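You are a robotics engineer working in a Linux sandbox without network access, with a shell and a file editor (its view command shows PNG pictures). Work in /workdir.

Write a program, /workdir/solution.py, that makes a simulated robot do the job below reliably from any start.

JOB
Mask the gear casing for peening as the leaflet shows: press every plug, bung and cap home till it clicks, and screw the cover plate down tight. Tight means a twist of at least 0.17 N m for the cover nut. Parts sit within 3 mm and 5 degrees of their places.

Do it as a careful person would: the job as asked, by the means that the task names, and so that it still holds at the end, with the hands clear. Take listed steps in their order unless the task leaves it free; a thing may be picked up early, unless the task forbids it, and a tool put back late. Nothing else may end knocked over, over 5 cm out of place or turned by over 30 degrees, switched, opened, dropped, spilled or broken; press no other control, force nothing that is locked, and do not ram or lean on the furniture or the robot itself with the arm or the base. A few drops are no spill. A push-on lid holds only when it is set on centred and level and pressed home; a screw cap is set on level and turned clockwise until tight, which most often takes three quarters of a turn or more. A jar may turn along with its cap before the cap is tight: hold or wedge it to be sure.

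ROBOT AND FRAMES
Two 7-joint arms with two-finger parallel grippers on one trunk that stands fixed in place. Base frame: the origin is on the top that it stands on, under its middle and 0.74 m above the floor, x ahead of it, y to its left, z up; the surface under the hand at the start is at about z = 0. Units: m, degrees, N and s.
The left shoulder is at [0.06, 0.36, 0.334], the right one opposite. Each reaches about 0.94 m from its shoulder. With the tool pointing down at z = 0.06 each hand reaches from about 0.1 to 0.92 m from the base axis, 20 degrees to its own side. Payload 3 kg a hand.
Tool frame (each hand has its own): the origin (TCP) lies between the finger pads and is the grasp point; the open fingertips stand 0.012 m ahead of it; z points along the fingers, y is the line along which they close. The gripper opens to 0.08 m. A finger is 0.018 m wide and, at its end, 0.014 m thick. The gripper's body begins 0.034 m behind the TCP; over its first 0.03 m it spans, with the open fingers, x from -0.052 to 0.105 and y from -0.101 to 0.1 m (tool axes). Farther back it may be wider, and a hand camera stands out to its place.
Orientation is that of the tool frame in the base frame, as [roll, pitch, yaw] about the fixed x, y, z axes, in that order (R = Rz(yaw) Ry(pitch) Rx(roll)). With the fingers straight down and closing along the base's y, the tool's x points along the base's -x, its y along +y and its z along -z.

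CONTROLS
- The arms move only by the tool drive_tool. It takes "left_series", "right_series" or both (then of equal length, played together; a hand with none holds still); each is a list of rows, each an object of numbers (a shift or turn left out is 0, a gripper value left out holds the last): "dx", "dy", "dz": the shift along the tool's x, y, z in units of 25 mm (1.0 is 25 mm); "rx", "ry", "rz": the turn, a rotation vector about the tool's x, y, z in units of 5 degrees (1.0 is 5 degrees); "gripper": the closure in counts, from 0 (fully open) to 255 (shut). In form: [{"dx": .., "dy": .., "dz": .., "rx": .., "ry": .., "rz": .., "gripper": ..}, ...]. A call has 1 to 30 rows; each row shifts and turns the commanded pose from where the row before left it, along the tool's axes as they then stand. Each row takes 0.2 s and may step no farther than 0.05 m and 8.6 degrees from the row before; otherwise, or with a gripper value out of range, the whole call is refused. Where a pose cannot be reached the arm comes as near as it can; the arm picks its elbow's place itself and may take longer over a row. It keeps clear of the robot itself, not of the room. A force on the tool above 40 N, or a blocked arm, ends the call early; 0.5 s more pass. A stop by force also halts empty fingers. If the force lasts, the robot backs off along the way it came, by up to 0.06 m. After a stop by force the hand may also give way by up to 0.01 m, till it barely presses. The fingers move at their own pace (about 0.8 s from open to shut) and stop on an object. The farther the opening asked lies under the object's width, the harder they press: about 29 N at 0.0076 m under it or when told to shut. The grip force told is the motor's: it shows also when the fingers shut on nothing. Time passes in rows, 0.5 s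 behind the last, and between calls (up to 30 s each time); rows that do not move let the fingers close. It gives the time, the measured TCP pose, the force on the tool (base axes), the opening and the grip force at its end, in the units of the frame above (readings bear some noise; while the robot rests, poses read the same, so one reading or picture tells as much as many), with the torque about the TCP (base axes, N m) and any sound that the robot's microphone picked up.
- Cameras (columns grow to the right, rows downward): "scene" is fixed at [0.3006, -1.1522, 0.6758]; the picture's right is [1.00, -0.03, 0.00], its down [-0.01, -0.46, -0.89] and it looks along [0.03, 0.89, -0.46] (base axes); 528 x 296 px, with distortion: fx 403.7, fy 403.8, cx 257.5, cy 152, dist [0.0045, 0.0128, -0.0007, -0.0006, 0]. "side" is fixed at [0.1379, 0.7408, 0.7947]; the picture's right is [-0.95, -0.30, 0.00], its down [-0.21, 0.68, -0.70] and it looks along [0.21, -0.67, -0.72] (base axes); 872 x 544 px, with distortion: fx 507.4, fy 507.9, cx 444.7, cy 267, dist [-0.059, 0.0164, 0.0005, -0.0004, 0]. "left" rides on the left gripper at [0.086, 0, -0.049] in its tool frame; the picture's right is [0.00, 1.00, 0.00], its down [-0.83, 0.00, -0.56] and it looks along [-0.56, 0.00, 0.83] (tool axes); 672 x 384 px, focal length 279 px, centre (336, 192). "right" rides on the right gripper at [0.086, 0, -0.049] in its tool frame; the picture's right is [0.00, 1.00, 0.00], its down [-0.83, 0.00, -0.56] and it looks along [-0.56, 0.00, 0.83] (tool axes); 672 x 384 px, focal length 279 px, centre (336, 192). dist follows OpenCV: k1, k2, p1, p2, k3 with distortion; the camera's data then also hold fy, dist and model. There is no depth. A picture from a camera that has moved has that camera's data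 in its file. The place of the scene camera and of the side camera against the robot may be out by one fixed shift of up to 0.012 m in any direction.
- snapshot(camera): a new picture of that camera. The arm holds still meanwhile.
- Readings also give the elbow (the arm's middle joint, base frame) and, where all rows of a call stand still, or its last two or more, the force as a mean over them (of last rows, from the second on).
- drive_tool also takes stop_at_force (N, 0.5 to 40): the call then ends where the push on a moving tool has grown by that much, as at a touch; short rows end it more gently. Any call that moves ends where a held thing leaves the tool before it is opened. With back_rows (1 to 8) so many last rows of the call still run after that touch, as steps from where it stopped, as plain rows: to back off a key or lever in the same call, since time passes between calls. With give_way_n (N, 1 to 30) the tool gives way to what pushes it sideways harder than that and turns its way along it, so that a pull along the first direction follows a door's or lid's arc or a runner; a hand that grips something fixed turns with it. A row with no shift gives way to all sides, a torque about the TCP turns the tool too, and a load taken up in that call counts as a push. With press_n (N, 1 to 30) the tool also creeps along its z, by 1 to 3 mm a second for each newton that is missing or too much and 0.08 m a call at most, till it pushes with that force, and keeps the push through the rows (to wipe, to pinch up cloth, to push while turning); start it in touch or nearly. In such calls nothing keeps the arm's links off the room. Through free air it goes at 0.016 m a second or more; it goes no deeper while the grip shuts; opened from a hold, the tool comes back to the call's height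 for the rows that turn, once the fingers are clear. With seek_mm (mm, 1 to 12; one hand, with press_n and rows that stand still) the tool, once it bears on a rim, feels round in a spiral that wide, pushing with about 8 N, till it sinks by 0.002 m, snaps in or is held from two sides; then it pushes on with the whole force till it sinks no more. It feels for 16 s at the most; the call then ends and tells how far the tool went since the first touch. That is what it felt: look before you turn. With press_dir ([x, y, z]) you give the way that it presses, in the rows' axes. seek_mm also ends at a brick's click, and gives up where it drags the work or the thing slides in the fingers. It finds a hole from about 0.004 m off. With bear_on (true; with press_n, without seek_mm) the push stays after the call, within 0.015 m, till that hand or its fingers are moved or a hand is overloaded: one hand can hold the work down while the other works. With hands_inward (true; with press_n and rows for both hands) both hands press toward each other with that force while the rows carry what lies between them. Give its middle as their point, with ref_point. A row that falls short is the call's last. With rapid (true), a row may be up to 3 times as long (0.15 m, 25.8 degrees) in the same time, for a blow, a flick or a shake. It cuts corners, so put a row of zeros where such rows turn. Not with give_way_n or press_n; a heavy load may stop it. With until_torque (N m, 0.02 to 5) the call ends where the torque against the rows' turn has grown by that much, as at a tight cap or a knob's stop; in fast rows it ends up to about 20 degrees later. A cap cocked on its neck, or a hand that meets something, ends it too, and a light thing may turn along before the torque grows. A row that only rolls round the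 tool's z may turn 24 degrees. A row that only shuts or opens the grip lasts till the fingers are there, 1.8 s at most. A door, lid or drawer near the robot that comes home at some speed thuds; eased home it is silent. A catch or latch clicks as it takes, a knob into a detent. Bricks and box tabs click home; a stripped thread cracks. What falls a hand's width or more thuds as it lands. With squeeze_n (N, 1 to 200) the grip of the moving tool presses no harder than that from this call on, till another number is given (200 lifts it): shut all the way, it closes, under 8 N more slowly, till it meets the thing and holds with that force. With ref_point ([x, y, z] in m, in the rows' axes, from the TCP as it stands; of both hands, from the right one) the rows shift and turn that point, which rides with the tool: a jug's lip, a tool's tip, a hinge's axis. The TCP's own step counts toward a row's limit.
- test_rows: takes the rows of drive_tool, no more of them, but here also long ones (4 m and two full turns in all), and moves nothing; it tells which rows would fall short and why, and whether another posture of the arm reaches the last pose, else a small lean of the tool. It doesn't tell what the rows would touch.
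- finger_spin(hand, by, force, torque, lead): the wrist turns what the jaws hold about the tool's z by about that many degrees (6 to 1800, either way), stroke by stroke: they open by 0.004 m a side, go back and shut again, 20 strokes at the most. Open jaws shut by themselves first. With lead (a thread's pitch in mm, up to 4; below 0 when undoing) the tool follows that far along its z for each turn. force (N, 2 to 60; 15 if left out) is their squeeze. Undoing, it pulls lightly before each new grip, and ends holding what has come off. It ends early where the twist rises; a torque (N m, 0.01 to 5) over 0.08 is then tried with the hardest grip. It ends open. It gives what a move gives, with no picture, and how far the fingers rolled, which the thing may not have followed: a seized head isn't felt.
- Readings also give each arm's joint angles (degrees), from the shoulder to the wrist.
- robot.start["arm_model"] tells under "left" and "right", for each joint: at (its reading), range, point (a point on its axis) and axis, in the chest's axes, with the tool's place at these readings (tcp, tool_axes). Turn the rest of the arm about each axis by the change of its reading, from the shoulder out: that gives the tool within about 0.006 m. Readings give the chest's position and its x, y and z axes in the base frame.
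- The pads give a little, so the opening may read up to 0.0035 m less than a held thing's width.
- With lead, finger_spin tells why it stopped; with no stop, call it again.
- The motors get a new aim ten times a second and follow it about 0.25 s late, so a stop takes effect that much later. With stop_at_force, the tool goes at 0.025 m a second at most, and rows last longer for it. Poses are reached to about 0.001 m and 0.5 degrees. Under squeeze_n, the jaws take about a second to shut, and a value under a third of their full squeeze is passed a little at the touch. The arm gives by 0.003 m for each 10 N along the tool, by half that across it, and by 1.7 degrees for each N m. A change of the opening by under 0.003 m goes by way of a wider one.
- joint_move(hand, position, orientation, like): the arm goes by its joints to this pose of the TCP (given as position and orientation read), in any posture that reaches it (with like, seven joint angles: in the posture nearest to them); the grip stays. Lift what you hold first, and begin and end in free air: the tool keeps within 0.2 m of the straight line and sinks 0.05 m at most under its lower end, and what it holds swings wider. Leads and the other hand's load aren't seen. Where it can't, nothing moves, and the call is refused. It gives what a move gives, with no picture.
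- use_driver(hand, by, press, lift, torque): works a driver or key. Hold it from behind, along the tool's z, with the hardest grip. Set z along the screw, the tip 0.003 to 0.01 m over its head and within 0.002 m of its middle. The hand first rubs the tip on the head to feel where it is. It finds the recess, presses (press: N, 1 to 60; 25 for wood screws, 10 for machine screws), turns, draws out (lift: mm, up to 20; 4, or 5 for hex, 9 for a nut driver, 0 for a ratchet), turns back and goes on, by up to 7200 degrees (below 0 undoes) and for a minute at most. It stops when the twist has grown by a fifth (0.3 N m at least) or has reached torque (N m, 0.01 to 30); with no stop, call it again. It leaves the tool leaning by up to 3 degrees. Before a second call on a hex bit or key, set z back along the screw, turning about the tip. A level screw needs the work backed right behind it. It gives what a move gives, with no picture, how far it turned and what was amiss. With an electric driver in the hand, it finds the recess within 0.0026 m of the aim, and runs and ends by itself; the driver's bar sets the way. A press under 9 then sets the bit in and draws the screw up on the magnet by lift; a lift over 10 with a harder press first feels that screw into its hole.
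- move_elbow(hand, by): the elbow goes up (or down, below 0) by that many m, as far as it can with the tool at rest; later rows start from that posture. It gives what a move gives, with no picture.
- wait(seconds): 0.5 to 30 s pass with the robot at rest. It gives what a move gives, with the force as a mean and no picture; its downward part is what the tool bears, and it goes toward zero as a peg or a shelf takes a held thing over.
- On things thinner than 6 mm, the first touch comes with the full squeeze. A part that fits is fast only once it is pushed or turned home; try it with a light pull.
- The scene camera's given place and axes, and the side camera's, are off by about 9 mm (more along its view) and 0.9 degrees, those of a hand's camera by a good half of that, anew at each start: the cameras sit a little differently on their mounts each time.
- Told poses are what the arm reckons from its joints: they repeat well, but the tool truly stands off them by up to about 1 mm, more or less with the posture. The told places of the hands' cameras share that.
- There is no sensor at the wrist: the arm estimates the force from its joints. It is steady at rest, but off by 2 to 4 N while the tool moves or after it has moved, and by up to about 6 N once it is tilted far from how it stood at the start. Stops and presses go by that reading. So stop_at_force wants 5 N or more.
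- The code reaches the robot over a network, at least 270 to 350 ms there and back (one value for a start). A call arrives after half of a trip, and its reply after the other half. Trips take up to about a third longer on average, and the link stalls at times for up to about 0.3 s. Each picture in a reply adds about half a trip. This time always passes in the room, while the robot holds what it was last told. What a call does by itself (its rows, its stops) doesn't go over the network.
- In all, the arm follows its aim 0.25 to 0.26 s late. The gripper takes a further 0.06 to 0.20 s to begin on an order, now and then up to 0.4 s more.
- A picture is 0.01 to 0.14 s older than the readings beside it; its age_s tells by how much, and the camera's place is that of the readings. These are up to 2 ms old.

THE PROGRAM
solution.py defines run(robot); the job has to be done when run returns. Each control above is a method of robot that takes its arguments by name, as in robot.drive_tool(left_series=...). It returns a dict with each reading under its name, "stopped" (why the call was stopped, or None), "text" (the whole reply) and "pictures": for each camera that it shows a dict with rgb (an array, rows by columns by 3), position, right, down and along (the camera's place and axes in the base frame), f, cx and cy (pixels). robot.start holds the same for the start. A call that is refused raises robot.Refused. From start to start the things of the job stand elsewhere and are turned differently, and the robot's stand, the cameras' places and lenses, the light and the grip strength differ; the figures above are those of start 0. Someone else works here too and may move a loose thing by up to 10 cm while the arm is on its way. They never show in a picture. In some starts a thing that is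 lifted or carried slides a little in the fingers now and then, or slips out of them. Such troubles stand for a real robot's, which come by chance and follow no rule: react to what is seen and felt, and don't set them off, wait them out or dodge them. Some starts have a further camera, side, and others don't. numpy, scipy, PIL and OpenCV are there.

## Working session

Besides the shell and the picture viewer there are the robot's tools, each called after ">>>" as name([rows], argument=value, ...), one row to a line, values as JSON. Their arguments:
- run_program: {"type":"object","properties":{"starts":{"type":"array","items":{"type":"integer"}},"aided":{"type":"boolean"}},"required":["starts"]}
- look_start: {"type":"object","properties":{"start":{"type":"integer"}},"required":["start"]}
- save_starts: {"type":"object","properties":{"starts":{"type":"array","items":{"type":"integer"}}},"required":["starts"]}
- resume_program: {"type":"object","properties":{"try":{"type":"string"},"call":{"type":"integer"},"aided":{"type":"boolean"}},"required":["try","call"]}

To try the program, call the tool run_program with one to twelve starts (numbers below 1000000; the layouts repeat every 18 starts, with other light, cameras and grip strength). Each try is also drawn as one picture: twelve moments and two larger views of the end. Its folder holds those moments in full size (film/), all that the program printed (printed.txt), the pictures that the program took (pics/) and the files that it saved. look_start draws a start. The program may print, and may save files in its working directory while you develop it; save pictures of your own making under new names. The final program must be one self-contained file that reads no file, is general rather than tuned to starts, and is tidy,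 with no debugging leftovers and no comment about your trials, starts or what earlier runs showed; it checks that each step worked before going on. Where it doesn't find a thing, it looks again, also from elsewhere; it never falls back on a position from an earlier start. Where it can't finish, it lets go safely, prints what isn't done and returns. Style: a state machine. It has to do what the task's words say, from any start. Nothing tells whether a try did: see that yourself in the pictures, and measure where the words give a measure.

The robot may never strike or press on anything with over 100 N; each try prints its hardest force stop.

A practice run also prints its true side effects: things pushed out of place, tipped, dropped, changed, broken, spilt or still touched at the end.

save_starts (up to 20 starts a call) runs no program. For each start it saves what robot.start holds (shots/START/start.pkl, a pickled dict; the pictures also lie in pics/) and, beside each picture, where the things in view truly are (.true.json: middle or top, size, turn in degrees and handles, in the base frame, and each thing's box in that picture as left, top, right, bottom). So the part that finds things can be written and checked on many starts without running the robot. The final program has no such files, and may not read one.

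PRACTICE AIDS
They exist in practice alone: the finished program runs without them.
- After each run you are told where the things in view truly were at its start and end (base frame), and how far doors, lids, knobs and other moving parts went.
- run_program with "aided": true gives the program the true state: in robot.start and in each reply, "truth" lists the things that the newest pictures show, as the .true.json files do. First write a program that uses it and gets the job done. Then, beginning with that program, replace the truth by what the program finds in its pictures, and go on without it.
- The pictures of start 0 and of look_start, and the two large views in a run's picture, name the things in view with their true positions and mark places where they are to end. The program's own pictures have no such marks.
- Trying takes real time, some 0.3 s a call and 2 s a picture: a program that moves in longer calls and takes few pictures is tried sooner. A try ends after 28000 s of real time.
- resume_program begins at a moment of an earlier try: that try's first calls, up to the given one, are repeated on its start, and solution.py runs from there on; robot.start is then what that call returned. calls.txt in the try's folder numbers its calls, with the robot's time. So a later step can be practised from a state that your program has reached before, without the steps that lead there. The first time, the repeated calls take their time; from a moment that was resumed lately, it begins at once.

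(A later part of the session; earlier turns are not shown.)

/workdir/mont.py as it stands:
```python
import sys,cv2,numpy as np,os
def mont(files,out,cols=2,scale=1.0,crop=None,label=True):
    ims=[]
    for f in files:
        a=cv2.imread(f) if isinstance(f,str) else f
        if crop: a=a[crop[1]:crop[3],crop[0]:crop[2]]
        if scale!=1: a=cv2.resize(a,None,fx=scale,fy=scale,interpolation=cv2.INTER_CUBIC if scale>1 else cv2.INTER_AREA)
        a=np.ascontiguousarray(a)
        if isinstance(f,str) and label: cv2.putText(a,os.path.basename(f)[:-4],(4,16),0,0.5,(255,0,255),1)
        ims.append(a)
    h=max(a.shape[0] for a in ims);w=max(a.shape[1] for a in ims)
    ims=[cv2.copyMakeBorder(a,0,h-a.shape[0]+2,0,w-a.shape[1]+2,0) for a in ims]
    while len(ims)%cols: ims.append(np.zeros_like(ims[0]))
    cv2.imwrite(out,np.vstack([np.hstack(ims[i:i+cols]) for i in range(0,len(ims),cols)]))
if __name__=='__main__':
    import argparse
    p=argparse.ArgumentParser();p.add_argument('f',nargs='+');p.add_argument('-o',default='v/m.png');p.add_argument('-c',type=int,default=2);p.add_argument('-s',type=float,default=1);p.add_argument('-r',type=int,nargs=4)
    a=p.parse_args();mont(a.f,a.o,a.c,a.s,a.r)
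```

```bash
cd /workdir; sed -n 1778,2396p solution.py
```

```text
class Halted(Exception):
    """A move was refused, found no way, or was stopped by something."""


def closure(opening):
    """A row that only moves the fingers."""
    return {"gripper": round(255 * (1 - np.clip(opening / FULL_OPENING, 0, 1)))}


def step_of(row):
    """The shift and turn that a row stands for."""
    values = np.array([row.get(name, 0.0) for name in ROW_NAMES])
    return Pose(values[:3] * ROW_SHIFT, from_rotvec(np.radians(values[3:] * ROW_TURN)))


def rows_between(start, end, speed, opening=None):
    """Rows along the straight line between two poses."""
    shift, spin = (end.p - start.p) @ start.R, to_rotvec(start.R.T @ end.R)
    count = int(np.ceil(max(np.linalg.norm(shift) / (speed * ROW_TIME), np.degrees(np.linalg.norm(spin)) / 7) - 0.01))
    fingers = {} if opening is None else closure(opening)
    return [dict(zip(ROW_NAMES, np.r_[shift @ from_rotvec(spin * row / count) / ROW_SHIFT / count,
                                      np.degrees(spin) / ROW_TURN / count].tolist()), **fingers)
            for row in range(count)]


def twist(degrees, lead=0.0):
    """Rows that turn the tool clockwise about its z, while it follows a thread of that lead."""
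    count = int(abs(degrees) / 23) + 1
    return [{"rz": degrees / count / ROW_TURN, "dz": degrees / count / 360 * lead / ROW_SHIFT}] * count


class Rig:
    """The robot: its readings, its hand cameras and its moves."""

    def __init__(self, robot):
        self.robot, self.readings = robot, dict(robot.start)
        chest = np.array(robot.start["chest position"])
        self.arms = {hand: Arm(hand, robot.start["arm_model"][hand], chest) for hand in HANDS}
        self.cameras = {hand: Camera(hand, robot.start["pictures"][hand], self.tool(hand)) for hand in HANDS}
        self.aims = {hand: self.tool(hand) for hand in HANDS}      # the commanded poses, from which rows start
        self.clicked = False                                       # a part has clicked home, and not out again

    def call(self, control, **arguments):
        try:
            reply = getattr(self.robot, control)(**arguments)
        except self.robot.Refused as refusal:
            raise Halted(str(refusal)) from None
        self.readings.update(reply)
        for sound in re.findall("snap|pop", " ".join(re.findall("heard:.*", reply["text"]))):
            self.clicked = sound == "snap"
        return reply

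    def tool(self, hand):
        axes = Rotation.from_euler("xyz", self.readings[f"{hand}_orientation"], degrees=True).as_matrix()
        return Pose(np.array(self.readings[f"{hand}_position"]), axes)

    def opening(self, hand):
        return self.readings[f"{hand}_gripper_width"]

    @property
    def joints(self):
        return {hand: np.array(self.readings[f"{hand}_joint angles"]) for hand in HANDS}

    def view(self, hand, picture):
        """A picture that was taken at the present readings."""
        camera, balls = self.cameras[hand], [MAST_BALLS]
        for name, arm in self.arms.items():
            links = np.c_[arm.balls(self.joints[name])[0], BALL_RADIUS]
            balls += [arm.foot, links[:WRIST.start] if name == hand else links]
        tool = Pose(self.tool(hand).p, axes_of(picture) @ camera.told.R.T)
        return View(camera, tool, self.opening(hand), picture["rgb"], np.vstack(balls))

    def look(self, hand):
        return self.view(hand, self.call("snapshot", camera=hand)["pictures"][hand])

    def drive(self, hand, rows, **options):
        """Plays rows till they end or are stopped; gives why they were stopped, or None."""
        for first in range(0, len(rows), MOST_ROWS):
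            some = rows[first:first + MOST_ROWS]
            stopped = self.call("drive_tool", **{f"{hand}_series": some}, **options)["stopped"]
            self.aims[hand] = reduce(Pose.then, map(step_of, some), self.aims[hand])
            if stopped or "press_n" in options or self.lag(hand) > 15 * MM:
                self.aims[hand] = self.tool(hand)
                return stopped
        return None

    def lag(self, hand):
        return np.linalg.norm(self.tool(hand).p - self.aims[hand].p)

    def glide(self, hand, pose, opening=None):
        """Moves straight to a pose through free air, while the fingers go to that opening."""
        stopped = self.drive(hand, rows_between(self.aims[hand], pose, FREE_SPEED, opening) + [{}])
        if stopped or np.linalg.norm(self.tool(hand).p - pose.p) > 5 * MM:
            raise Halted(stopped or "the hand fell short")

    def lower(self, hand, pose, slow_over, force, opening=None):
        """Moves over a pose and straight down to it, slowly at the end; a push of that force ends it."""
        drop = max(self.aims[hand].p[2] - pose.p[2] - 4 * MM, 0)
        over, near = pose.shifted(UP * drop), pose.shifted(UP * min(slow_over, drop))
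        rows = (rows_between(self.aims[hand], over, CAREFUL_SPEED if drop > slow_over else CONTACT_SPEED, opening)
                + rows_between(over, near, CAREFUL_SPEED) + rows_between(near, pose, CONTACT_SPEED))
        self.drive(hand, rows + [{}], stop_at_force=force)

    def lift(self, hand, height, opening=None, then=None):
        """Sets the fingers to an opening, moves straight up to a height, and on to a point."""
        aim = self.aims[hand]
        top = aim.shifted(UP * max(height - aim.p[2], 0))
        rows = ([] if opening is None else [closure(opening)]) + rows_between(aim, top, FREE_SPEED)
        if then is not None:
            rows += rows_between(top, Pose(then, top.R), FREE_SPEED)
        if rows:
            self.drive(hand, rows + [{}])

    def travel(self, hand, goal, space):
        """Brings an arm into a posture by a way that is clear of the room and of the robot."""
        start = self.joints[hand]
        if abs(start - goal).max() < 3:
            return
        route = space.route(hand, start, goal, self.joints[other_hand(hand)])
        if route is None:
            raise Halted("there is no clear way")
        for end in route:
            for stop in self.arms[hand].pieces(self.joints[hand], end):
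                self._swing(hand, stop)

    def _swing(self, hand, joints, halvings=2):
        """A straight move of the joints; one that is refused is tried in halves."""
        pose = self.arms[hand].tool(joints)
        try:
            reply = self.call("joint_move", hand=hand, position=pose.p.tolist(), like=joints.tolist(),
                              orientation=Rotation.from_matrix(pose.R).as_euler("xyz", degrees=True).tolist())
        except Halted:
            if not halvings:
                raise
            for stop in ((self.joints[hand] + joints) / 2, joints):
                self._swing(hand, stop, halvings - 1)
        else:
            self.aims[hand] = self.tool(hand) if reply["stopped"] else pose
            if reply["stopped"]:
                raise Halted(reply["stopped"])


# ---------------------------------------------------------- state machine

class State(Enum):
    SURVEY = auto()      # map the bench, calibrate the cameras, find the parts
    CHOOSE = auto()      # plan the next part of the leaflet
    SEARCH = auto()      # look for parts again, from other places
    EXAMINE = auto()     # look at one part closely from two sides
    APPROACH = auto()    # go over the part and see that it is still there
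    GRIP = auto()
    CARRY = auto()       # go over its place and see how it sits in the fingers
    REPLAN = auto()      # find another way to put down what the fingers hold
    SET = auto()         # put it on its seat
    LAY = auto()         # put it on a free spot, to grip it better from there
    RELEASE = auto()
    PRESS = auto()       # press a plug, bung or cap home and level with the shut fingers
    TIGHTEN = auto()     # screw a nut down
    RECOVER = auto()     # get the hand clear after a halted move
    INSPECT = auto()     # look over the finished casing
    FINISH = auto()
    DONE = auto()


# Poses for the survey: x, y to the hand's own side, z, tilt.
WIDE_VIEWS = ((0.38, 0.52, 0.30, 34), (0.40, 0.46, 0.30, 6), (0.40, 0.14, 0.30, 8), (0.33, 0.17, 0.27, 45))
SET_FORCE, PRESS_FORCES = 18, (22, 30)
ARM_GIVE = 0.27 * MM                            # for each newton
STROKE_ANGLE, LAST_STROKES, SNUG_TORQUE, TIGHT_TORQUE = 270, 6, 0.16, 0.3
MOST_SETS, MOST_TRIES, MOST_SEARCHES, MOST_HALTS = 2, 5, 3, 40


class Job:
    """Each state is the method of its name, which gives the next state."""

    def __init__(self, robot):
        self.rig, self.room = Rig(robot), Room()
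        self.space = Space(self.rig.arms, self.room.heights())
        self.hand = HANDS[0]
        self.part = self.plan = None
        self.stance = None             # the one that the hand has gone down to
        self.held = None               # the pose of the held part in the tool frame
        self.width = 0.0               # the opening at which it is held
        self.shift = np.zeros(3)       # of the seat, as the hand's camera sees it from close by
        self.failed = []               # hands and poses at which a move went wrong
        self.turns_left = {kind: 30 + 10 * len(places_of(kind)) for kind in KINDS}
        self.sets = self.searches = self.halts = self.inspections = 0
        self.random = np.random.default_rng(0)

    def run(self):
        state = State.SURVEY
        while state is not State.DONE:
            try:
                state = getattr(self, state.name.lower())()
            except Halted as halt:
                self.note_failure(f"Halted in {state.name.lower()}: {halt}", weight=2)
                self.halts += 1
                ending = state is State.FINISH or self.halts > MOST_HALTS
                state = State.DONE if state is State.FINISH else State.FINISH if ending else State.RECOVER
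        missing = [seat.kind.name for seat in self.room.seats if not seat.done]
        print(f"Not done: {', '.join(missing)}." if missing else "The casing is masked.")

    # -- helpers

    def go(self, hand, posture):
        """Parks the other arm, and brings this one into a posture."""
        self.hand = hand
        self.rig.travel(other_hand(hand), PARKED, self.space)
        self.rig.travel(hand, posture, self.space)

    def view_from(self, hand, posture):
        self.go(hand, posture)
        self.rig.call("wait", seconds=0.5)
        return self.rig.look(hand)

    def views_from(self, hand, poses):
        """Pictures from those of the poses that the hand can reach."""
        views = []
        for pose in poses:
            posture, _ = self.space.posture(hand, pose, self.rig.joints[hand])
            if posture is not None:
                views.append(self.view_from(hand, posture))
        return views

    def wide_views(self, hand, scatter):
        side = self.rig.arms[hand].side
        offsets = self.random.uniform(-1, 1, (len(WIDE_VIEWS), 3)) * [0.05, 0.08, 60] * scatter
        return self.views_from(hand, [Pose(np.array([x + dx, side * y + 0.04 + dy, z]), pointing_down(yaw, tilt))
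                                      for (x, y, z, tilt), (dx, dy, yaw) in zip(WIDE_VIEWS, offsets)])

    def casing_views(self, hand, yaws):
        middle = self.room.casing.p + UP * 0.2
        return self.views_from(hand, [Pose(middle + turn(2, yaw)[:, 0] * 0.01, pointing_down(yaw, 18)) for yaw in yaws])

    def remap(self):
        self.space = Space(self.rig.arms, self.room.heights())

    def planner(self, part):
        return Planner(self.space, self.room, part, self.rig.joints, self.failed)

    def note_failure(self, message, weight=1):
        print(message)
        if self.stance:
            self.failed += [(self.hand, self.stance.tool)] * weight

    def come_over(self, stance, height, opening=None):
        """Brings the plan's hand to that height over a stance."""
        self.hand, self.stance = self.plan.hand, stance
        self.go(self.hand, stance.above)
        if not self.space.leads_down(self.hand, self.rig.joints[self.hand], stance.tool):
            raise Halted("the arm has too little room to go down")
        self.rig.glide(self.hand, stance.tool.shifted(UP * height), opening)

    def look_over(self, stance, height, opening=None):
        self.come_over(stance, height, opening)
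        return self.rig.look(self.hand)

    def rise(self, opening=None):
        """Sets the fingers, and lifts the working hand to where it may travel."""
        rig, stance, self.stance = self.rig, self.stance, None
        way_out = stance and rig.arms[self.hand].tool(stance.above).p
        if stance and np.linalg.norm(rig.tool(self.hand).p - stance.tool.p) < np.linalg.norm(way_out - stance.tool.p):
            rig.lift(self.hand, min(stance.tool.p[2] + LOOK_HEIGHT, way_out[2]), opening, way_out)
            opening = None
        for height in TRAVEL_HEIGHTS:
            rig.lift(self.hand, height - 2 * MM, opening)
            joints, opening = rig.joints, None
            if self.space.clearance(self.hand, joints[self.hand][None], joints[other_hand(self.hand)])[0] > -0.008:
                break

    def shut(self, least, most):
        """Shuts the fingers, and tells whether they stopped on something between those widths."""
        self.rig.drive(self.hand, [closure(0)])
        self.width = self.rig.opening(self.hand)
        return least - 4 * MM < self.width < most + 2 * MM

    def holding(self):
        return self.rig.opening(self.hand) > min(self.width, self.part.kind.width) - 3 * MM

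    def let_go(self):
        """Opens the fingers a little, and lifts the hand."""
        self.held = None
        self.rise(self.width + 9 * MM)

    def lost(self):
        print(f"The {self.part.kind.name} has left the fingers.")
        self.let_go()
        return State.SEARCH

    # -- looking

    def survey(self):
        rig, room = self.rig, self.room
        views = [] if self.halts else [rig.view(hand, rig.robot.start["pictures"][hand]) for hand in HANDS]
        for hand in HANDS:
            tool = rig.tool(hand)
            rig.glide(hand, Pose(np.array([min(tool.p[0], 0.42), tool.p[1], max(tool.p[2], 0.34)]), tool.R))
        views += [view for hand in HANDS for view in self.wide_views(hand, scatter=bool(self.halts))]
        room.casing = find_casing(views, room.seats)
        if room.casing is None:
            raise Halted("the casing doesn't show")
        views = [view for hand in HANDS[::-1] for view in self.casing_views(hand, (-75, 0, 75))] + views
        room.casing, misfit = calibrate(views, room.seats, room.casing)
        if misfit > 0.6 or not room.furnish(views):
            raise Halted("the pictures don't fit the casing and its leaflet")
        room.surveyed = True
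        room.detect(views)
        room.detect_plate(views)
        return State.CHOOSE

    def search(self):
        self.searches += 1
        self.remap()
        views = self.casing_views(self.hand, (-60, 60))
        for hand in (self.hand, other_hand(self.hand)):
            views += self.wide_views(hand, scatter=self.searches > 1)
        self.room.loose = []
        self.room.detect(views)
        if not self.room.seats[0].filled:
            self.room.detect_plate(views)
        self.room.fill_from_loose()
        return State.CHOOSE

    def examine(self):
        place = self.part.pose.p
        hand, postures = self.space.viewpoints(place, self.rig.joints)
        self.room.examine(self.part, [self.view_from(hand, posture) for posture in postures])
        for part in self.room.loose:
            part.examined |= part is self.part or np.linalg.norm(part.pose.p - place) < 0.01
        return State.CHOOSE

    def inspect(self):
        self.inspections += 1
        views = self.casing_views(self.hand, (-50, 50))
        for seat in self.room.seats:
            pose = self.room.seat_pose(seat)
            if seat.done and not any(self.room.shows_at(view, seat.kind, pose) for view in views):
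                print(f"A {seat.kind.name} is off its seat.")
                self.room.clear(seat)
                return State.SEARCH
        return State.FINISH

    # -- choosing

    def choose(self):
        room = self.room
        self.remap()
        waiting = [seat for seat in room.seats if not seat.done and seat.tries < MOST_TRIES
                   and self.turns_left[seat.kind] and (seat.kind is not NUT or room.seats[0].done)]
        if not waiting:
            return State.INSPECT if self.inspections < 3 else State.FINISH
        kind = waiting[0].kind
        self.turns_left[kind] -= 1
        for seat in waiting:
            if seat.kind is kind and seat.filled:
                seat.tries += 1
                self.part = room.part_on(seat)
                planner = self.planner(self.part)
                self.plan = planner.to_screw(seat) if kind is NUT else planner.to_press(seat)
                seat.done = not self.plan and self.rig.clicked
                return State.CHOOSE if not self.plan else State.TIGHTEN if kind is NUT else State.PRESS
        parts = sorted((part for part in room.loose if part.kind is kind), key=self.urgency)
        for self.part in parts:
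            if not self.part.examined and (self.part.tilt > 6 or len(self.part.sights) < 2 or kind is NUT):
                return State.EXAMINE
        for self.part, to_seat in self.moves_for(parts):
            planner = self.planner(self.part)
            self.plan = planner.to_seat(self.part.pose) if to_seat else planner.to_free_spot()
            if self.plan:
                return State.APPROACH
        if self.searches < MOST_SEARCHES:
            return State.SEARCH
        self.turns_left[kind] = self.searches = 0
        return State.CHOOSE

    def urgency(self, part):
        """Parts that gave trouble come last; lying ones first, as few seats suit their grips."""
        troubles = sum(np.linalg.norm(pose.p - part.pose.p) < 0.04 for _, pose in self.failed)
        return troubles // 2, part.tilt < 30, abs(part.pose.p[1] - self.rig.arms[self.hand].shoulder[1])

    def moves_for(self, parts):
        """What to try in turn: a part to its seat, a part to a free spot, a neighbour out of the way."""
        yield from product(parts, [True])
        yield from product(parts, [False])
        for part, neighbour in product(parts, self.room.loose):
            if neighbour not in parts and np.linalg.norm(neighbour.pose.p - part.pose.p) < 0.07:
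                yield neighbour, False

    # -- fetching

    def approach(self):
        plan, part, before = self.plan, self.part, self.part.pose
        self.room.review(self.look_over(plan.pick, LOOK_HEIGHT, plan.pick.opening))
        self.plan = None
        if part in self.room.loose and np.linalg.norm(part.pose.p - before.p) < 8 * MM:
            planner = self.planner(part)
            self.plan = (planner.to_seat(part.pose, [plan.hand], plan.pick.tool) if plan.seat
                         else planner.to_free_spot([plan.hand], plan.pick.tool))
        if self.plan:
            return State.GRIP
        self.note_failure(f"The {part.kind.name} doesn't lie as planned.")
        self.rise()
        return State.CHOOSE

    def grip(self):
        rig, part, kind, pick = self.rig, self.part, self.part.kind, self.plan.pick
        rig.lower(self.hand, pick.tool, 5 * MM, 10, pick.opening)
        tool = rig.tool(self.hand)
        widths = (kind.width, kind.width) if self.plan.seat else (2 * kind.rings[0, 2] + 2 * MM, pick.opening - 5 * MM)
        if np.linalg.norm(tool.p - pick.tool.p) > 2.5 * MM:
            self.note_failure(f"The fingers didn't get down to the {kind.name}.")
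        elif not self.shut(*widths):
            self.note_failure(f"The fingers didn't get the {kind.name}.")
        else:
            self.held, self.sets = squared(tool.inverse().then(part.pose), kind), 0
            self.room.loose.remove(part)
            self.rise()
            return State.CARRY if self.holding() else self.lost()
        self.rise(pick.opening)
        part.examined = False
        return State.EXAMINE

    def carry(self):
        plan, kind = self.plan, self.part.kind
        view = self.look_over(plan.place, kind.entry - kind.seated + 15 * MM if plan.seat else LOOK_HEIGHT)
        if not self.holding():
            return self.lost()
        view.robot = []                # all of it lies behind the part and its seat
        seen = self.room.in_hand(view, kind, view.tool.then(self.held))
        if seen:
            self.held = view.tool.inverse().then(seen)
        self.sets += 1
        tool = self.tool_for(plan.target)
        slip = (tool.p - plan.place.tool.p) / MM
        if np.hypot(*slip[:2]) > 3 or not -3 < slip[2] < 9 or turn_between(tool.R, plan.place.tool.R) > 7:
            print(f"The {kind.name} has shifted in the fingers.")
            if self.sets < 2 * MOST_SETS:
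                return State.REPLAN
        if not plan.seat:
            return State.LAY
        self.shift = casing_shift(view, self.room.seats, self.room.casing)
        return State.SET

    def replan(self):
        self.rise()
        if not self.holding():
            return self.lost()
        planner, held = self.planner(self.part), squared(self.held, self.part.kind)
        to_seat = self.plan.seat and self.sets < MOST_SETS and planner.put_down(self.hand, held, planner.free_seats)
        plan = (to_seat or planner.put_down(self.hand, held, planner.resting_poses)
                or planner.put_down(self.hand, held, planner.tumbling_poses))
        if not plan:
            raise Halted("there is no place to put the part down")
        self.plan = plan
        return State.CARRY

    # -- putting on

    def tool_for(self, target):
        """The tool's pose that brings the held part to a target, turned as little as may be."""
        part = self.rig.tool(self.hand).then(self.held)
        if self.part.kind is PLATE:
            turned = min(target.R @ turn(2, (0, 180)), key=lambda axes: turn_between(axes, part.R))
            return Pose(target.p, turned).then(self.held.inverse())
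        return leaned(part, target.p, target.R[:, 2]).then(self.held.inverse())

    def set(self):
        kind = self.part.kind
        home = self.tool_for(self.plan.target.shifted(self.shift))
        self.rig.clicked = False
        seated = self.slip_on(home) if kind in (PLATE, NUT) else self.push_in(home)
        if not self.holding():
            return self.lost()
        if seated:
            return State.RELEASE
        self.note_failure(f"The {kind.name} didn't go onto its seat.")
        return State.REPLAN

    def height_over(self, home):
        return self.rig.tool(self.hand).p[2] - home.p[2]

    def feel_in(self, force):
        """Eases off, and lets the held part feel its way in, straight down."""
        self.rig.lift(self.hand, self.rig.tool(self.hand).p[2] + 3 * MM)
        down = self.rig.tool(self.hand).R.T @ -UP
        self.rig.drive(self.hand, [{}] * 10, press_n=force, seek_mm=3, press_dir=down.tolist())

    def slip_on(self, home):
        """Lowers the plate over its studs, or a nut onto the start of its thread."""
        kind = self.part.kind
        rest = home.shifted(UP * NUT_START * (kind is NUT))
        self.rig.lower(self.hand, rest.shifted(-UP * 1.5 * MM), kind.entry - kind.seated + 4 * MM, 7)
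        if self.height_over(rest) > 1.5 * MM:
            self.feel_in(6)
        return self.height_over(rest) < 2 * MM

    def push(self, home, over, force):
        """Pushes down toward a pose with that force, slowly from so high over it."""
        self.rig.lower(self.hand, home.shifted(-UP * force * ARM_GIVE), over + force * ARM_GIVE, force)

    def push_in(self, home):
        """Pushes a plug, bung or cap in; where it meets the rim, it feels its way."""
        kind = self.part.kind
        self.push(home, kind.entry - kind.seated + 2 * MM, SET_FORCE)
        if not self.rig.clicked and self.height_over(home) > 4 * MM:
            self.feel_in(12)
        return self.rig.clicked or self.height_over(home) < 4 * MM

    def release(self):
        room, seat = self.room, self.plan.seat
        self.let_go()
        view = self.rig.look(self.hand)
        pose = self.plan.target.shifted(UP * NUT_START * (seat.kind is NUT))
        if not room.shows_at(view, seat.kind, pose):
            print(f"The {seat.kind.name} didn't stay on its seat.")
            return State.SEARCH
        room.fill(seat, pose)
        self.searches = 0
        room.review(view)
        return State.CHOOSE

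    def press(self):
        """The part is home once it has clicked and the fingers feel its top at the right height."""
        plan, part = self.plan, self.part
        self.come_over(plan.pick, 15 * MM, 0)
        for force in PRESS_FORCES:
            self.push(plan.pick.tool, 4 * MM, force)
            if self.rig.clicked and self.height_over(plan.pick.tool) < MM:
                break
        plan.seat.done = self.rig.clicked and abs(self.height_over(plan.pick.tool)) < 2 * MM
        self.rise()
        if plan.seat.done or plan.seat.tries == MOST_TRIES:
            return State.CHOOSE
        print(f"The {part.kind.name} hasn't clicked home.")
        self.room.clear(plan.seat)
        self.room.loose.append(part)
        return State.EXAMINE

    def lay(self):
        rest = self.tool_for(self.plan.target)
        self.rig.lower(self.hand, rest.shifted(-UP * MM), 6 * MM, 6)
        if not self.holding():
            return self.lost()
        if self.height_over(rest) > 15 * MM:
            raise Halted("the hand didn't get down")
        self.part = Part(self.part.kind, self.rig.tool(self.hand).then(self.held))
        self.room.loose.append(self.part)
        self.let_go()
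        return State.EXAMINE

    # -- screwing

    def stroke(self, start, torque):
        """Grips and turns the nut, then opens and goes back to that start of the next stroke.

        Gives how far the fingers turned before the torque stopped them.
        """
        rig, hand, degrees = self.rig, self.hand, STROKE_ANGLE
        if not self.shut(NUT.width, NUT.width):
            raise Halted("the fingers didn't get the cover nut")
        wrist = rig.joints[hand][6]
        if rig.drive(hand, twist(degrees, THREAD_PITCH), until_torque=torque):
            rolled = abs(rig.joints[hand][6] - wrist)
            degrees = rolled + wrap(heading(start.R[:, 0]) - heading(rig.tool(hand).R[:, 0]) - rolled)
        back = twist(-degrees)
        there = reduce(Pose.then, map(step_of, back), rig.aims[hand])
        rig.drive(hand, [closure(self.plan.pick.opening)] + back + rows_between(there, start, CAREFUL_SPEED) + [{}])
        rig.aims[hand] = rig.tool(hand)
        return degrees

    def tighten(self):
        """Runs the nut down till it is snug or shows on the plate. It is tight once a higher torque
        stops it again and again, or once the fingers have slipped round it for whole strokes."""
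        plan, nut, home = self.plan, self.part, self.plan.target
        view = self.look_over(plan.pick, 25 * MM, plan.pick.opening)
        start = plan.pick.tool.shifted(casing_shift(view, self.room.seats, self.room.casing))
        self.rig.lower(self.hand, start, 3 * MM, 10)
        travel, sunk, stops, holds = nut.pose.p[2] - home.p[2], 0.0, 0, 0
        while stops < 2 and sunk < travel + 1.6 * THREAD_PITCH:
            degrees = self.stroke(start.shifted(-UP * min(sunk + THREAD_PITCH / 3, travel)),
                                  SNUG_TORQUE if sunk > travel - THREAD_PITCH else TIGHT_TORQUE)
            sunk, stops = sunk + max(degrees, 60) / 360 * THREAD_PITCH, stops + 1 if degrees < 120 else 0
        snug = stops == 2 or travel < NUT_START / 2
        for _ in range(LAST_STROKES if snug else 0):
            holds += self.stroke(start.shifted(-UP * travel), TIGHT_TORQUE) < 120
            if holds == 3:
                break
        self.rise(plan.pick.opening)
        view = self.rig.look(self.hand)
        nut.pose.p[2] = home.p[2] + np.clip(self.room.height_of(view, nut) - home.p[2], 0, NUT_START)
        if not self.room.shows_at(view, NUT, nut.pose):
            print("The cover nut has come off its stud.")
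            self.room.clear(plan.seat)
            return State.SEARCH
        plan.seat.done = snug and nut.pose.p[2] - home.p[2] < NUT_START / 2
        return State.CHOOSE

    # -- troubles and the end

    def recover(self):
        if not self.room.surveyed:
            return State.SURVEY
        if self.held is not None:
            return State.REPLAN
        self.rise()
        return State.CHOOSE

    def finish(self):
        if self.held is not None:
            tool = self.rig.tool(self.hand)
            self.rig.lower(self.hand, Pose(np.r_[tool.p[:2], 10 * MM], tool.R), 1, 6)
            self.let_go()
        self.rise()
        self.go(self.hand, PARKED)
        return State.DONE


def run(robot):
    Job(robot).run()
```

```bash
cd /workdir; sed -n 1579,1776p solution.py; cat runs/034_start310/printed.txt; ls runs/034_start310/pics/*.png | tail -9
```

```text
class Planner:
    """Chooses hand, grip and postures for one part; it shuns stances that have failed."""

    def __init__(self, space, room, part, joints, failed):
        self.space, self.room, self.part, self.joints, self.failed = space, room, part, joints, failed
        heights = room.heights(without=part)
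        stamp(heights, flat_pose(0, 0, 0), MAST_SHAPE)
        for arm in space.arms.values():
            stamp(heights, flat_pose(*arm.shoulder[:2], 0), FOOT_SHAPE)
        self.widened = [heights.astype(np.float16)]          # by 0 to 10 mm
        for shape in (cv2.MORPH_RECT, cv2.MORPH_CROSS) * 5:
            heights = cv2.dilate(heights, cv2.getStructuringElement(shape, (3, 3)))
            self.widened.append(heights.astype(np.float16))
        self._postures = {}

    def play(self, positions, rotations, width):
        """For poses of the tool, which of PLAYS it has on its way straight down; else -1."""
        levels, alive = np.full(len(positions), -1), np.nonzero(rotations[:, 2, 2] < -0.3)[0]
        for level, (beside, under, around, below, wider, _) in enumerate(PLAYS):
            fingers = finger_skin(self.part.kind.width, width + wider * MM)
            for stride, (skin, play, drop) in product((23, 1), ((fingers, beside, under), (BODY_SKIN, around, below))):
                if not len(alive):
                    return levels
                points = skin[::stride] @ rotations[alive].transpose(0, 2, 1) + positions[alive, None]
                alive = alive[(points[..., 2] - self.widened[play][cells_of(points)]).min(1) > drop * MM]
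            levels[alive] = level
        return levels

    def exits(self, tool, outward):
        """Points at which the hand may leave a pose: straight up, or slanting away from an arm's foot."""
        points = [np.r_[tool.p[:2], height] for height in TRAVEL_HEIGHTS]
        for point in (points[0] + outward * way for way in (0.05, 0.1) if outward.any()):
            line = np.linspace(tool.p + UP * LOOK_HEIGHT, point, 5) - UP * 0.025
            if (self.play(line, np.array([tool.R] * 5), self.part.kind.width) > 0).all():
                points.append(point)
        return points

    def stance(self, hand, tool, level, width):
        """The stance at a pose that has that play. Postures are shared among poses near each other."""
        outward = min(((tool.p - arm.shoulder) * [1, 1, 0] for arm in self.space.arms.values()), key=np.linalg.norm)
        cramped = np.linalg.norm(outward) < 0.22
        key = (hand, *np.rint(tool.p / (0.008 if cramped else 0.04)), *np.rint(tool.R.ravel() * 20))
        if key not in self._postures:
            exits = self.exits(tool, unit(outward) * cramped)
            self._postures[key] = self.space.posture(hand, tool, self.joints[hand], exits)
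        above, effort = self._postures[key]
        *_, wider, cost = PLAYS[level]
        failures = sum(other == hand and np.linalg.norm(pose.p - tool.p) < 0.02
                       and turn_between(pose.R, tool.R) < 20 for other, pose in self.failed)
        cost += 3 * failures ** 2 if failures < MOST_FAILURES else np.inf
        return Stance(cost + effort, tool, min(width + wider * MM, FULL_OPENING), above)

    def stances(self, hands, pose, grip, like=None):
        """For each hand that has one, its best stance with that grip on the part at a pose.

        If `like` is given, only stances that are turned about as that pose count.
        """
        frames, width = pose.R @ spins_of(self.part.kind), self.part.kind.width
        if like is not None:
            frames = frames[turn_between(frames @ grip.tool.R, like.R) < 17]
        positions, rotations = frames @ grip.tool.p + pose.p, frames @ grip.tool.R
        levels, best = self.play(positions, rotations, width), {}
        for hand, spin in product(hands, np.argsort(-levels, kind="stable")[:(levels > 0).sum()]):
            bound = best[hand].cost if hand in best else np.inf
            if PLAYS[levels[spin]][-1] + 0.25 < bound:
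                stance = self.stance(hand, Pose(positions[spin], rotations[spin]), levels[spin], width)
                if stance.cost < bound:
                    best[hand] = stance
        return best

    def to_seat(self, pose, hands=HANDS, like=None):
        """The best plan to bring the part from a pose to a free seat, or None."""
        best, enough, tried = None, np.inf, Counter()
        for grip in grips_of(self.part.kind):
            if grip.cost > enough:
                break
            hopeful = tried[grip.tilt] < 6 and abs(angle_between(pose.R[:, 2], UP) - abs(grip.tilt)) < 62
            picks = self.stances(hands, pose, grip, like) if hopeful else {}
            tried[grip.tilt] += bool(picks)
            for _, seat, target in self.free_seats:
                bound = best.cost - grip.cost - 0.25 if best else np.inf
                able = [hand for hand in picks if picks[hand].cost < bound]
                for hand, place in (self.stances(able, target, grip) if able else {}).items():
                    cost = grip.cost + picks[hand].cost + place.cost
                    if not best or cost < best.cost:
                        best = Plan(cost, hand, self.part, seat, target, picks[hand], place)
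                        enough = (grip.cost + cost - 1.2) / 2
        return best

    def pinch(self, hands, axes):
        """For each hand that has one, its best stance for a pinch in that orientation."""
        part, options = self.part, []
        for anchor in anchors_of(part.kind):
            tool = Pose(part.pose.place(anchor), axes)
            width = 2 * MM * np.ceil(span_of(part.kind, part.pose.inverse().then(tool), 16 * MM) / (2 * MM))
            positions = tool.place(-PAD_SPOTS)
            levels = self.play(positions, np.broadcast_to(axes, (len(positions), 3, 3)), width)
            costs = PAD_COSTS + np.linalg.norm(anchor) / part.kind.length
            options += [(costs[i] + PLAYS[levels[i]][-1], costs[i], positions[i], levels[i], width)
                        for i in np.nonzero(levels >= 0)[0]]
        best = {}
        for hand, (_, cost, position, level, width) in product(hands, sorted(options, key=lambda o: o[0])[:24]):
            stance = None if hand in best else self.stance(hand, Pose(position, axes), level, width)
            if stance and stance.cost < np.inf:
                best[hand] = replace(stance, cost=stance.cost + cost)
        return best

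    def to_free_spot(self, hands=HANDS, like=None):
        """The best plan to pinch the part in any way and put it on a free spot, or None."""
        return self.pinch_to(self.resting_poses, hands, like) or self.pinch_to(self.tumbling_poses, hands, like)

    def pinch_to(self, targets, hands, like):
        best, enough, tried = None, np.inf, Counter()
        for cost, tilt, axes in pinches_of(self.part):
            if cost > enough:
                break
            if tried[tilt] > 2 or like is not None and turn_between(axes, like.R) > 17:
                continue
            for hand, pick in self.pinch(hands, axes).items():
                tried[tilt] += 1
                plan = self.put_down(hand, squared(pick.tool.inverse().then(self.part.pose), self.part.kind), targets)
                if plan and (not best or cost + pick.cost + plan.cost < best.cost):
                    best = replace(plan, cost=cost + pick.cost + plan.cost, pick=pick)
                    enough = cost + (pick.cost + plan.cost - 1.5) / 2
        return best

    def put_down(self, hand, held, targets):
        """The best plan to bring the part, held like that, to one of the targets (cost, seat, pose); or None."""
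        grip, best = Grip(0, 0, held.inverse()), None
        for cost, seat, target in targets:
            place = None if best and cost + 0.5 > best.cost else self.stances([hand], target, grip).get(hand)
            if place and (not best or cost + place.cost < best.cost):
                best = Plan(cost + place.cost, hand, self.part, seat, target, None, place)
        return best

    def to_screw(self, seat):
        """A plan to grip the nut on this seat from straight above, at the start of a stroke; or None."""
        plans = []
        for hand, yaw in product(HANDS, range(0, 360, 10)):
            tool = Pose(self.part.pose.p + UP * (16 * MM - NUT.length / 2), pointing_down(yaw))
            stance = self.stance(hand, tool, 2, NUT.width)
            if stance.cost < np.inf:
                cost = stance.cost + abs(stance.above[6] - STROKE_START[hand]) / 30
                plans.append(Plan(cost, hand, self.part, seat, self.room.seat_pose(seat), stance, stance))
        return min(plans, key=lambda plan: plan.cost, default=None)

    def to_press(self, seat):
        """A plan to set the shut fingers on top of the part on this seat, from straight above; or None."""
        grip = Grip(0, 0, Pose(UP * (self.part.kind.length / 2 + FINGER_SHAPE[0, 0]), TOOL_DOWN))
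        return min((Plan(stance.cost + abs(stance.above - self.joints[hand]).max() / 40, hand, self.part, seat,
                         self.part.pose, stance, stance)
                    for hand, stance in self.stances(HANDS, self.part.pose, grip).items()),
                   key=lambda plan: plan.cost, default=None)

    @cached_property
    def free_seats(self):
        return [(0, seat, self.room.seat_pose(seat)) for seat in self.room.seats
                if seat.kind is self.part.kind and not seat.filled]

    @cached_property
    def free_spots(self):
        """An open stretch of the mat before each arm."""
        taken = (self.widened[0][::10, ::10] > 0) | self.room.barred[::10, ::10]
        open_by = np.minimum(distance_transform_edt(~taken) * 10 * MM, 0.11).ravel()
        spots = BENCH[0] + np.indices(taken.shape).reshape(2, -1).T * 10 * MM
        return [spots[np.argmax(open_by - 0.25 * np.hypot(spots[:, 0] - 0.42, (spots[:, 1] - 0.25 * arm.side) / 2))]
                for arm in self.space.arms.values()]

    def over(self, spot, axis, height):
        return pose_along([*spot, lowest_of(self.part.kind, axis) + height], axis)

    @cached_property
    def resting_poses(self):
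        """Targets in which the part rests on a free spot, by what it costs to go on from there."""
        kind, targets = self.part.kind, []
        for spot, axis in product(self.free_spots, resting_axes(kind)[:9 if kind.lying and self.part.tilt > 45 else 1]):
            target = self.over(spot, axis, 0.5 * MM)
            onward = self.to_seat(target)
            targets.append((onward.cost if onward else 25, target))
        least = min(cost for cost, _ in targets)
        return sorted(((cost - least, None, target) for cost, target in targets), key=lambda target: target[0])

    @cached_property
    def tumbling_poses(self):
        """Targets just over a free spot from which the part settles by itself; upside down comes last."""
        return [(height / 2 + 12 * (tilts[0] > 110), None,
                 self.over(spot, turn(2, yaw) @ turn(1, tilt)[:, 2], height * MM))
                for tilts, height in product(((100, 70, 40, 10), (135, 165)), (3, 8, 14))
                for tilt, spot, yaw in product(tilts, self.free_spots, range(0, 360, 45))]


# ------------------------------------------------------------------ moving

ROW_NAMES = ("dx", "dy", "dz", "rx", "ry", "rz")
ROW_TIME, ROW_SHIFT, ROW_TURN, MOST_ROWS = 0.2, 25 * MM, 5.0, 30
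FULL_OPENING = 80 * MM
CONTACT_SPEED, CAREFUL_SPEED, FREE_SPEED = 0.008, 0.025, 0.15

The casing is masked.
runs/034_start310/pics/475_right.png
runs/034_start310/pics/485_left.png
runs/034_start310/pics/491_left.png
runs/034_start310/pics/494_left.png
runs/034_start310/pics/502_left.png
runs/034_start310/pics/509_left.png
runs/034_start310/pics/512_left.png
runs/034_start310/pics/515_left.png
runs/034_start310/pics/518_left.png
```

```bash
cd /workdir; python3 mont.py $(ls runs/034_start310/pics/*.png | tail -6) -o v/a.png -c 2
```

```text
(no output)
```

View /workdir/v/a.png

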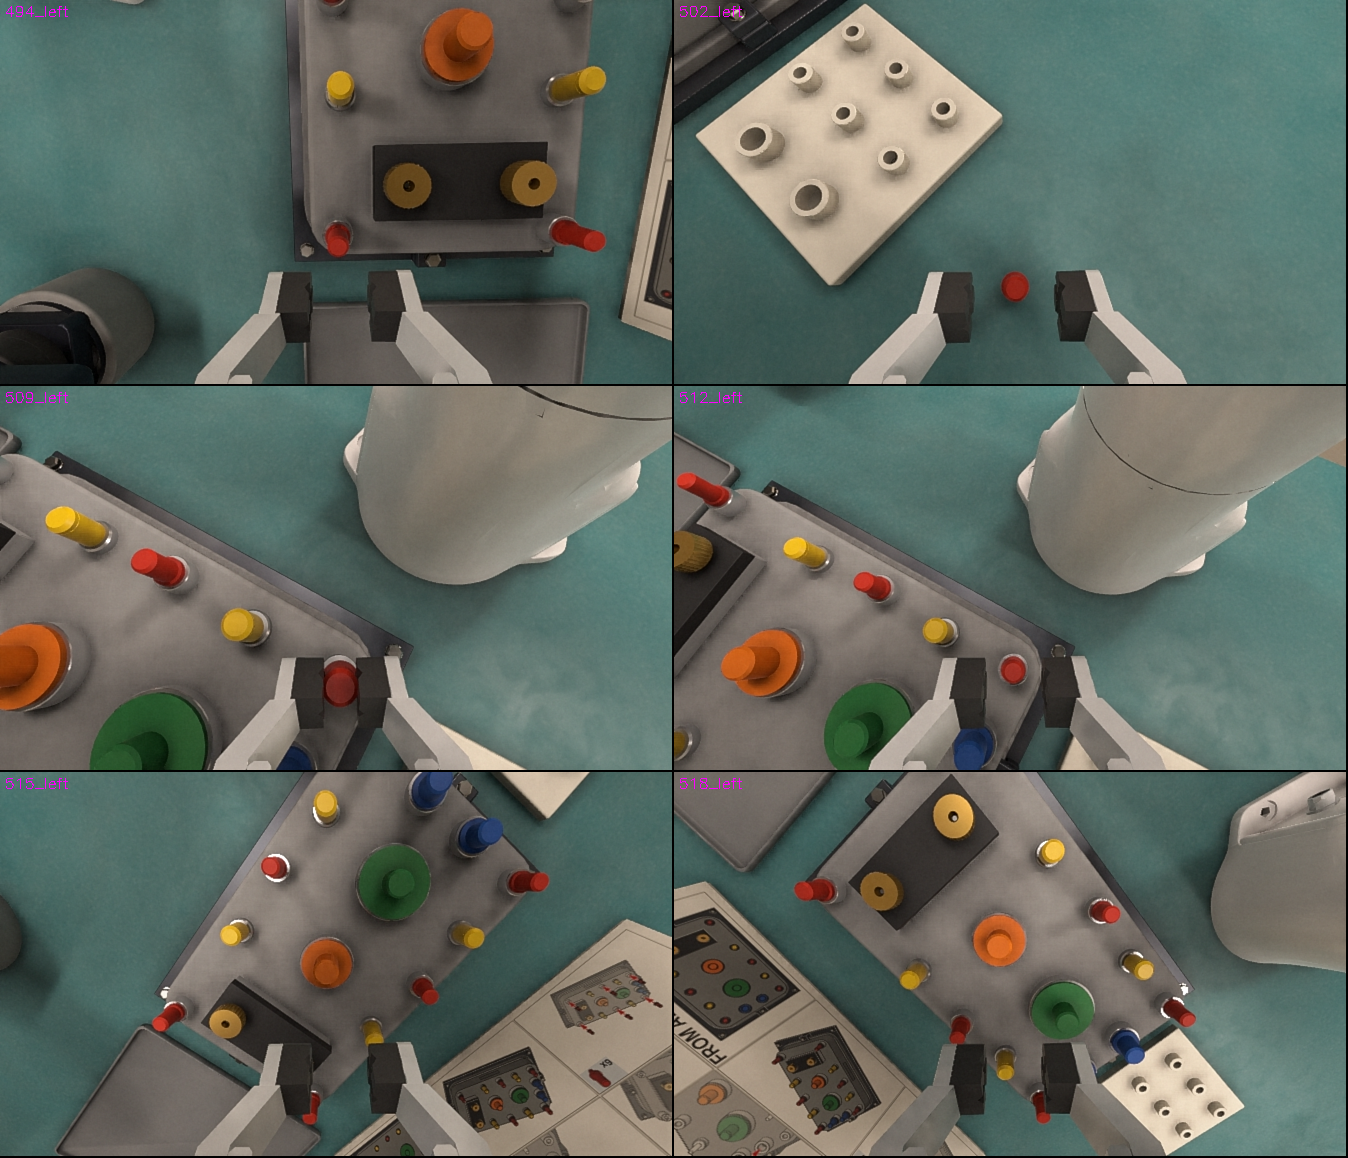

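```bash
cd /workdir; cp solution.py v/solution_034.py; cmp solution.py runs/034_start300/solution.py && echo same
```

```text
same
```

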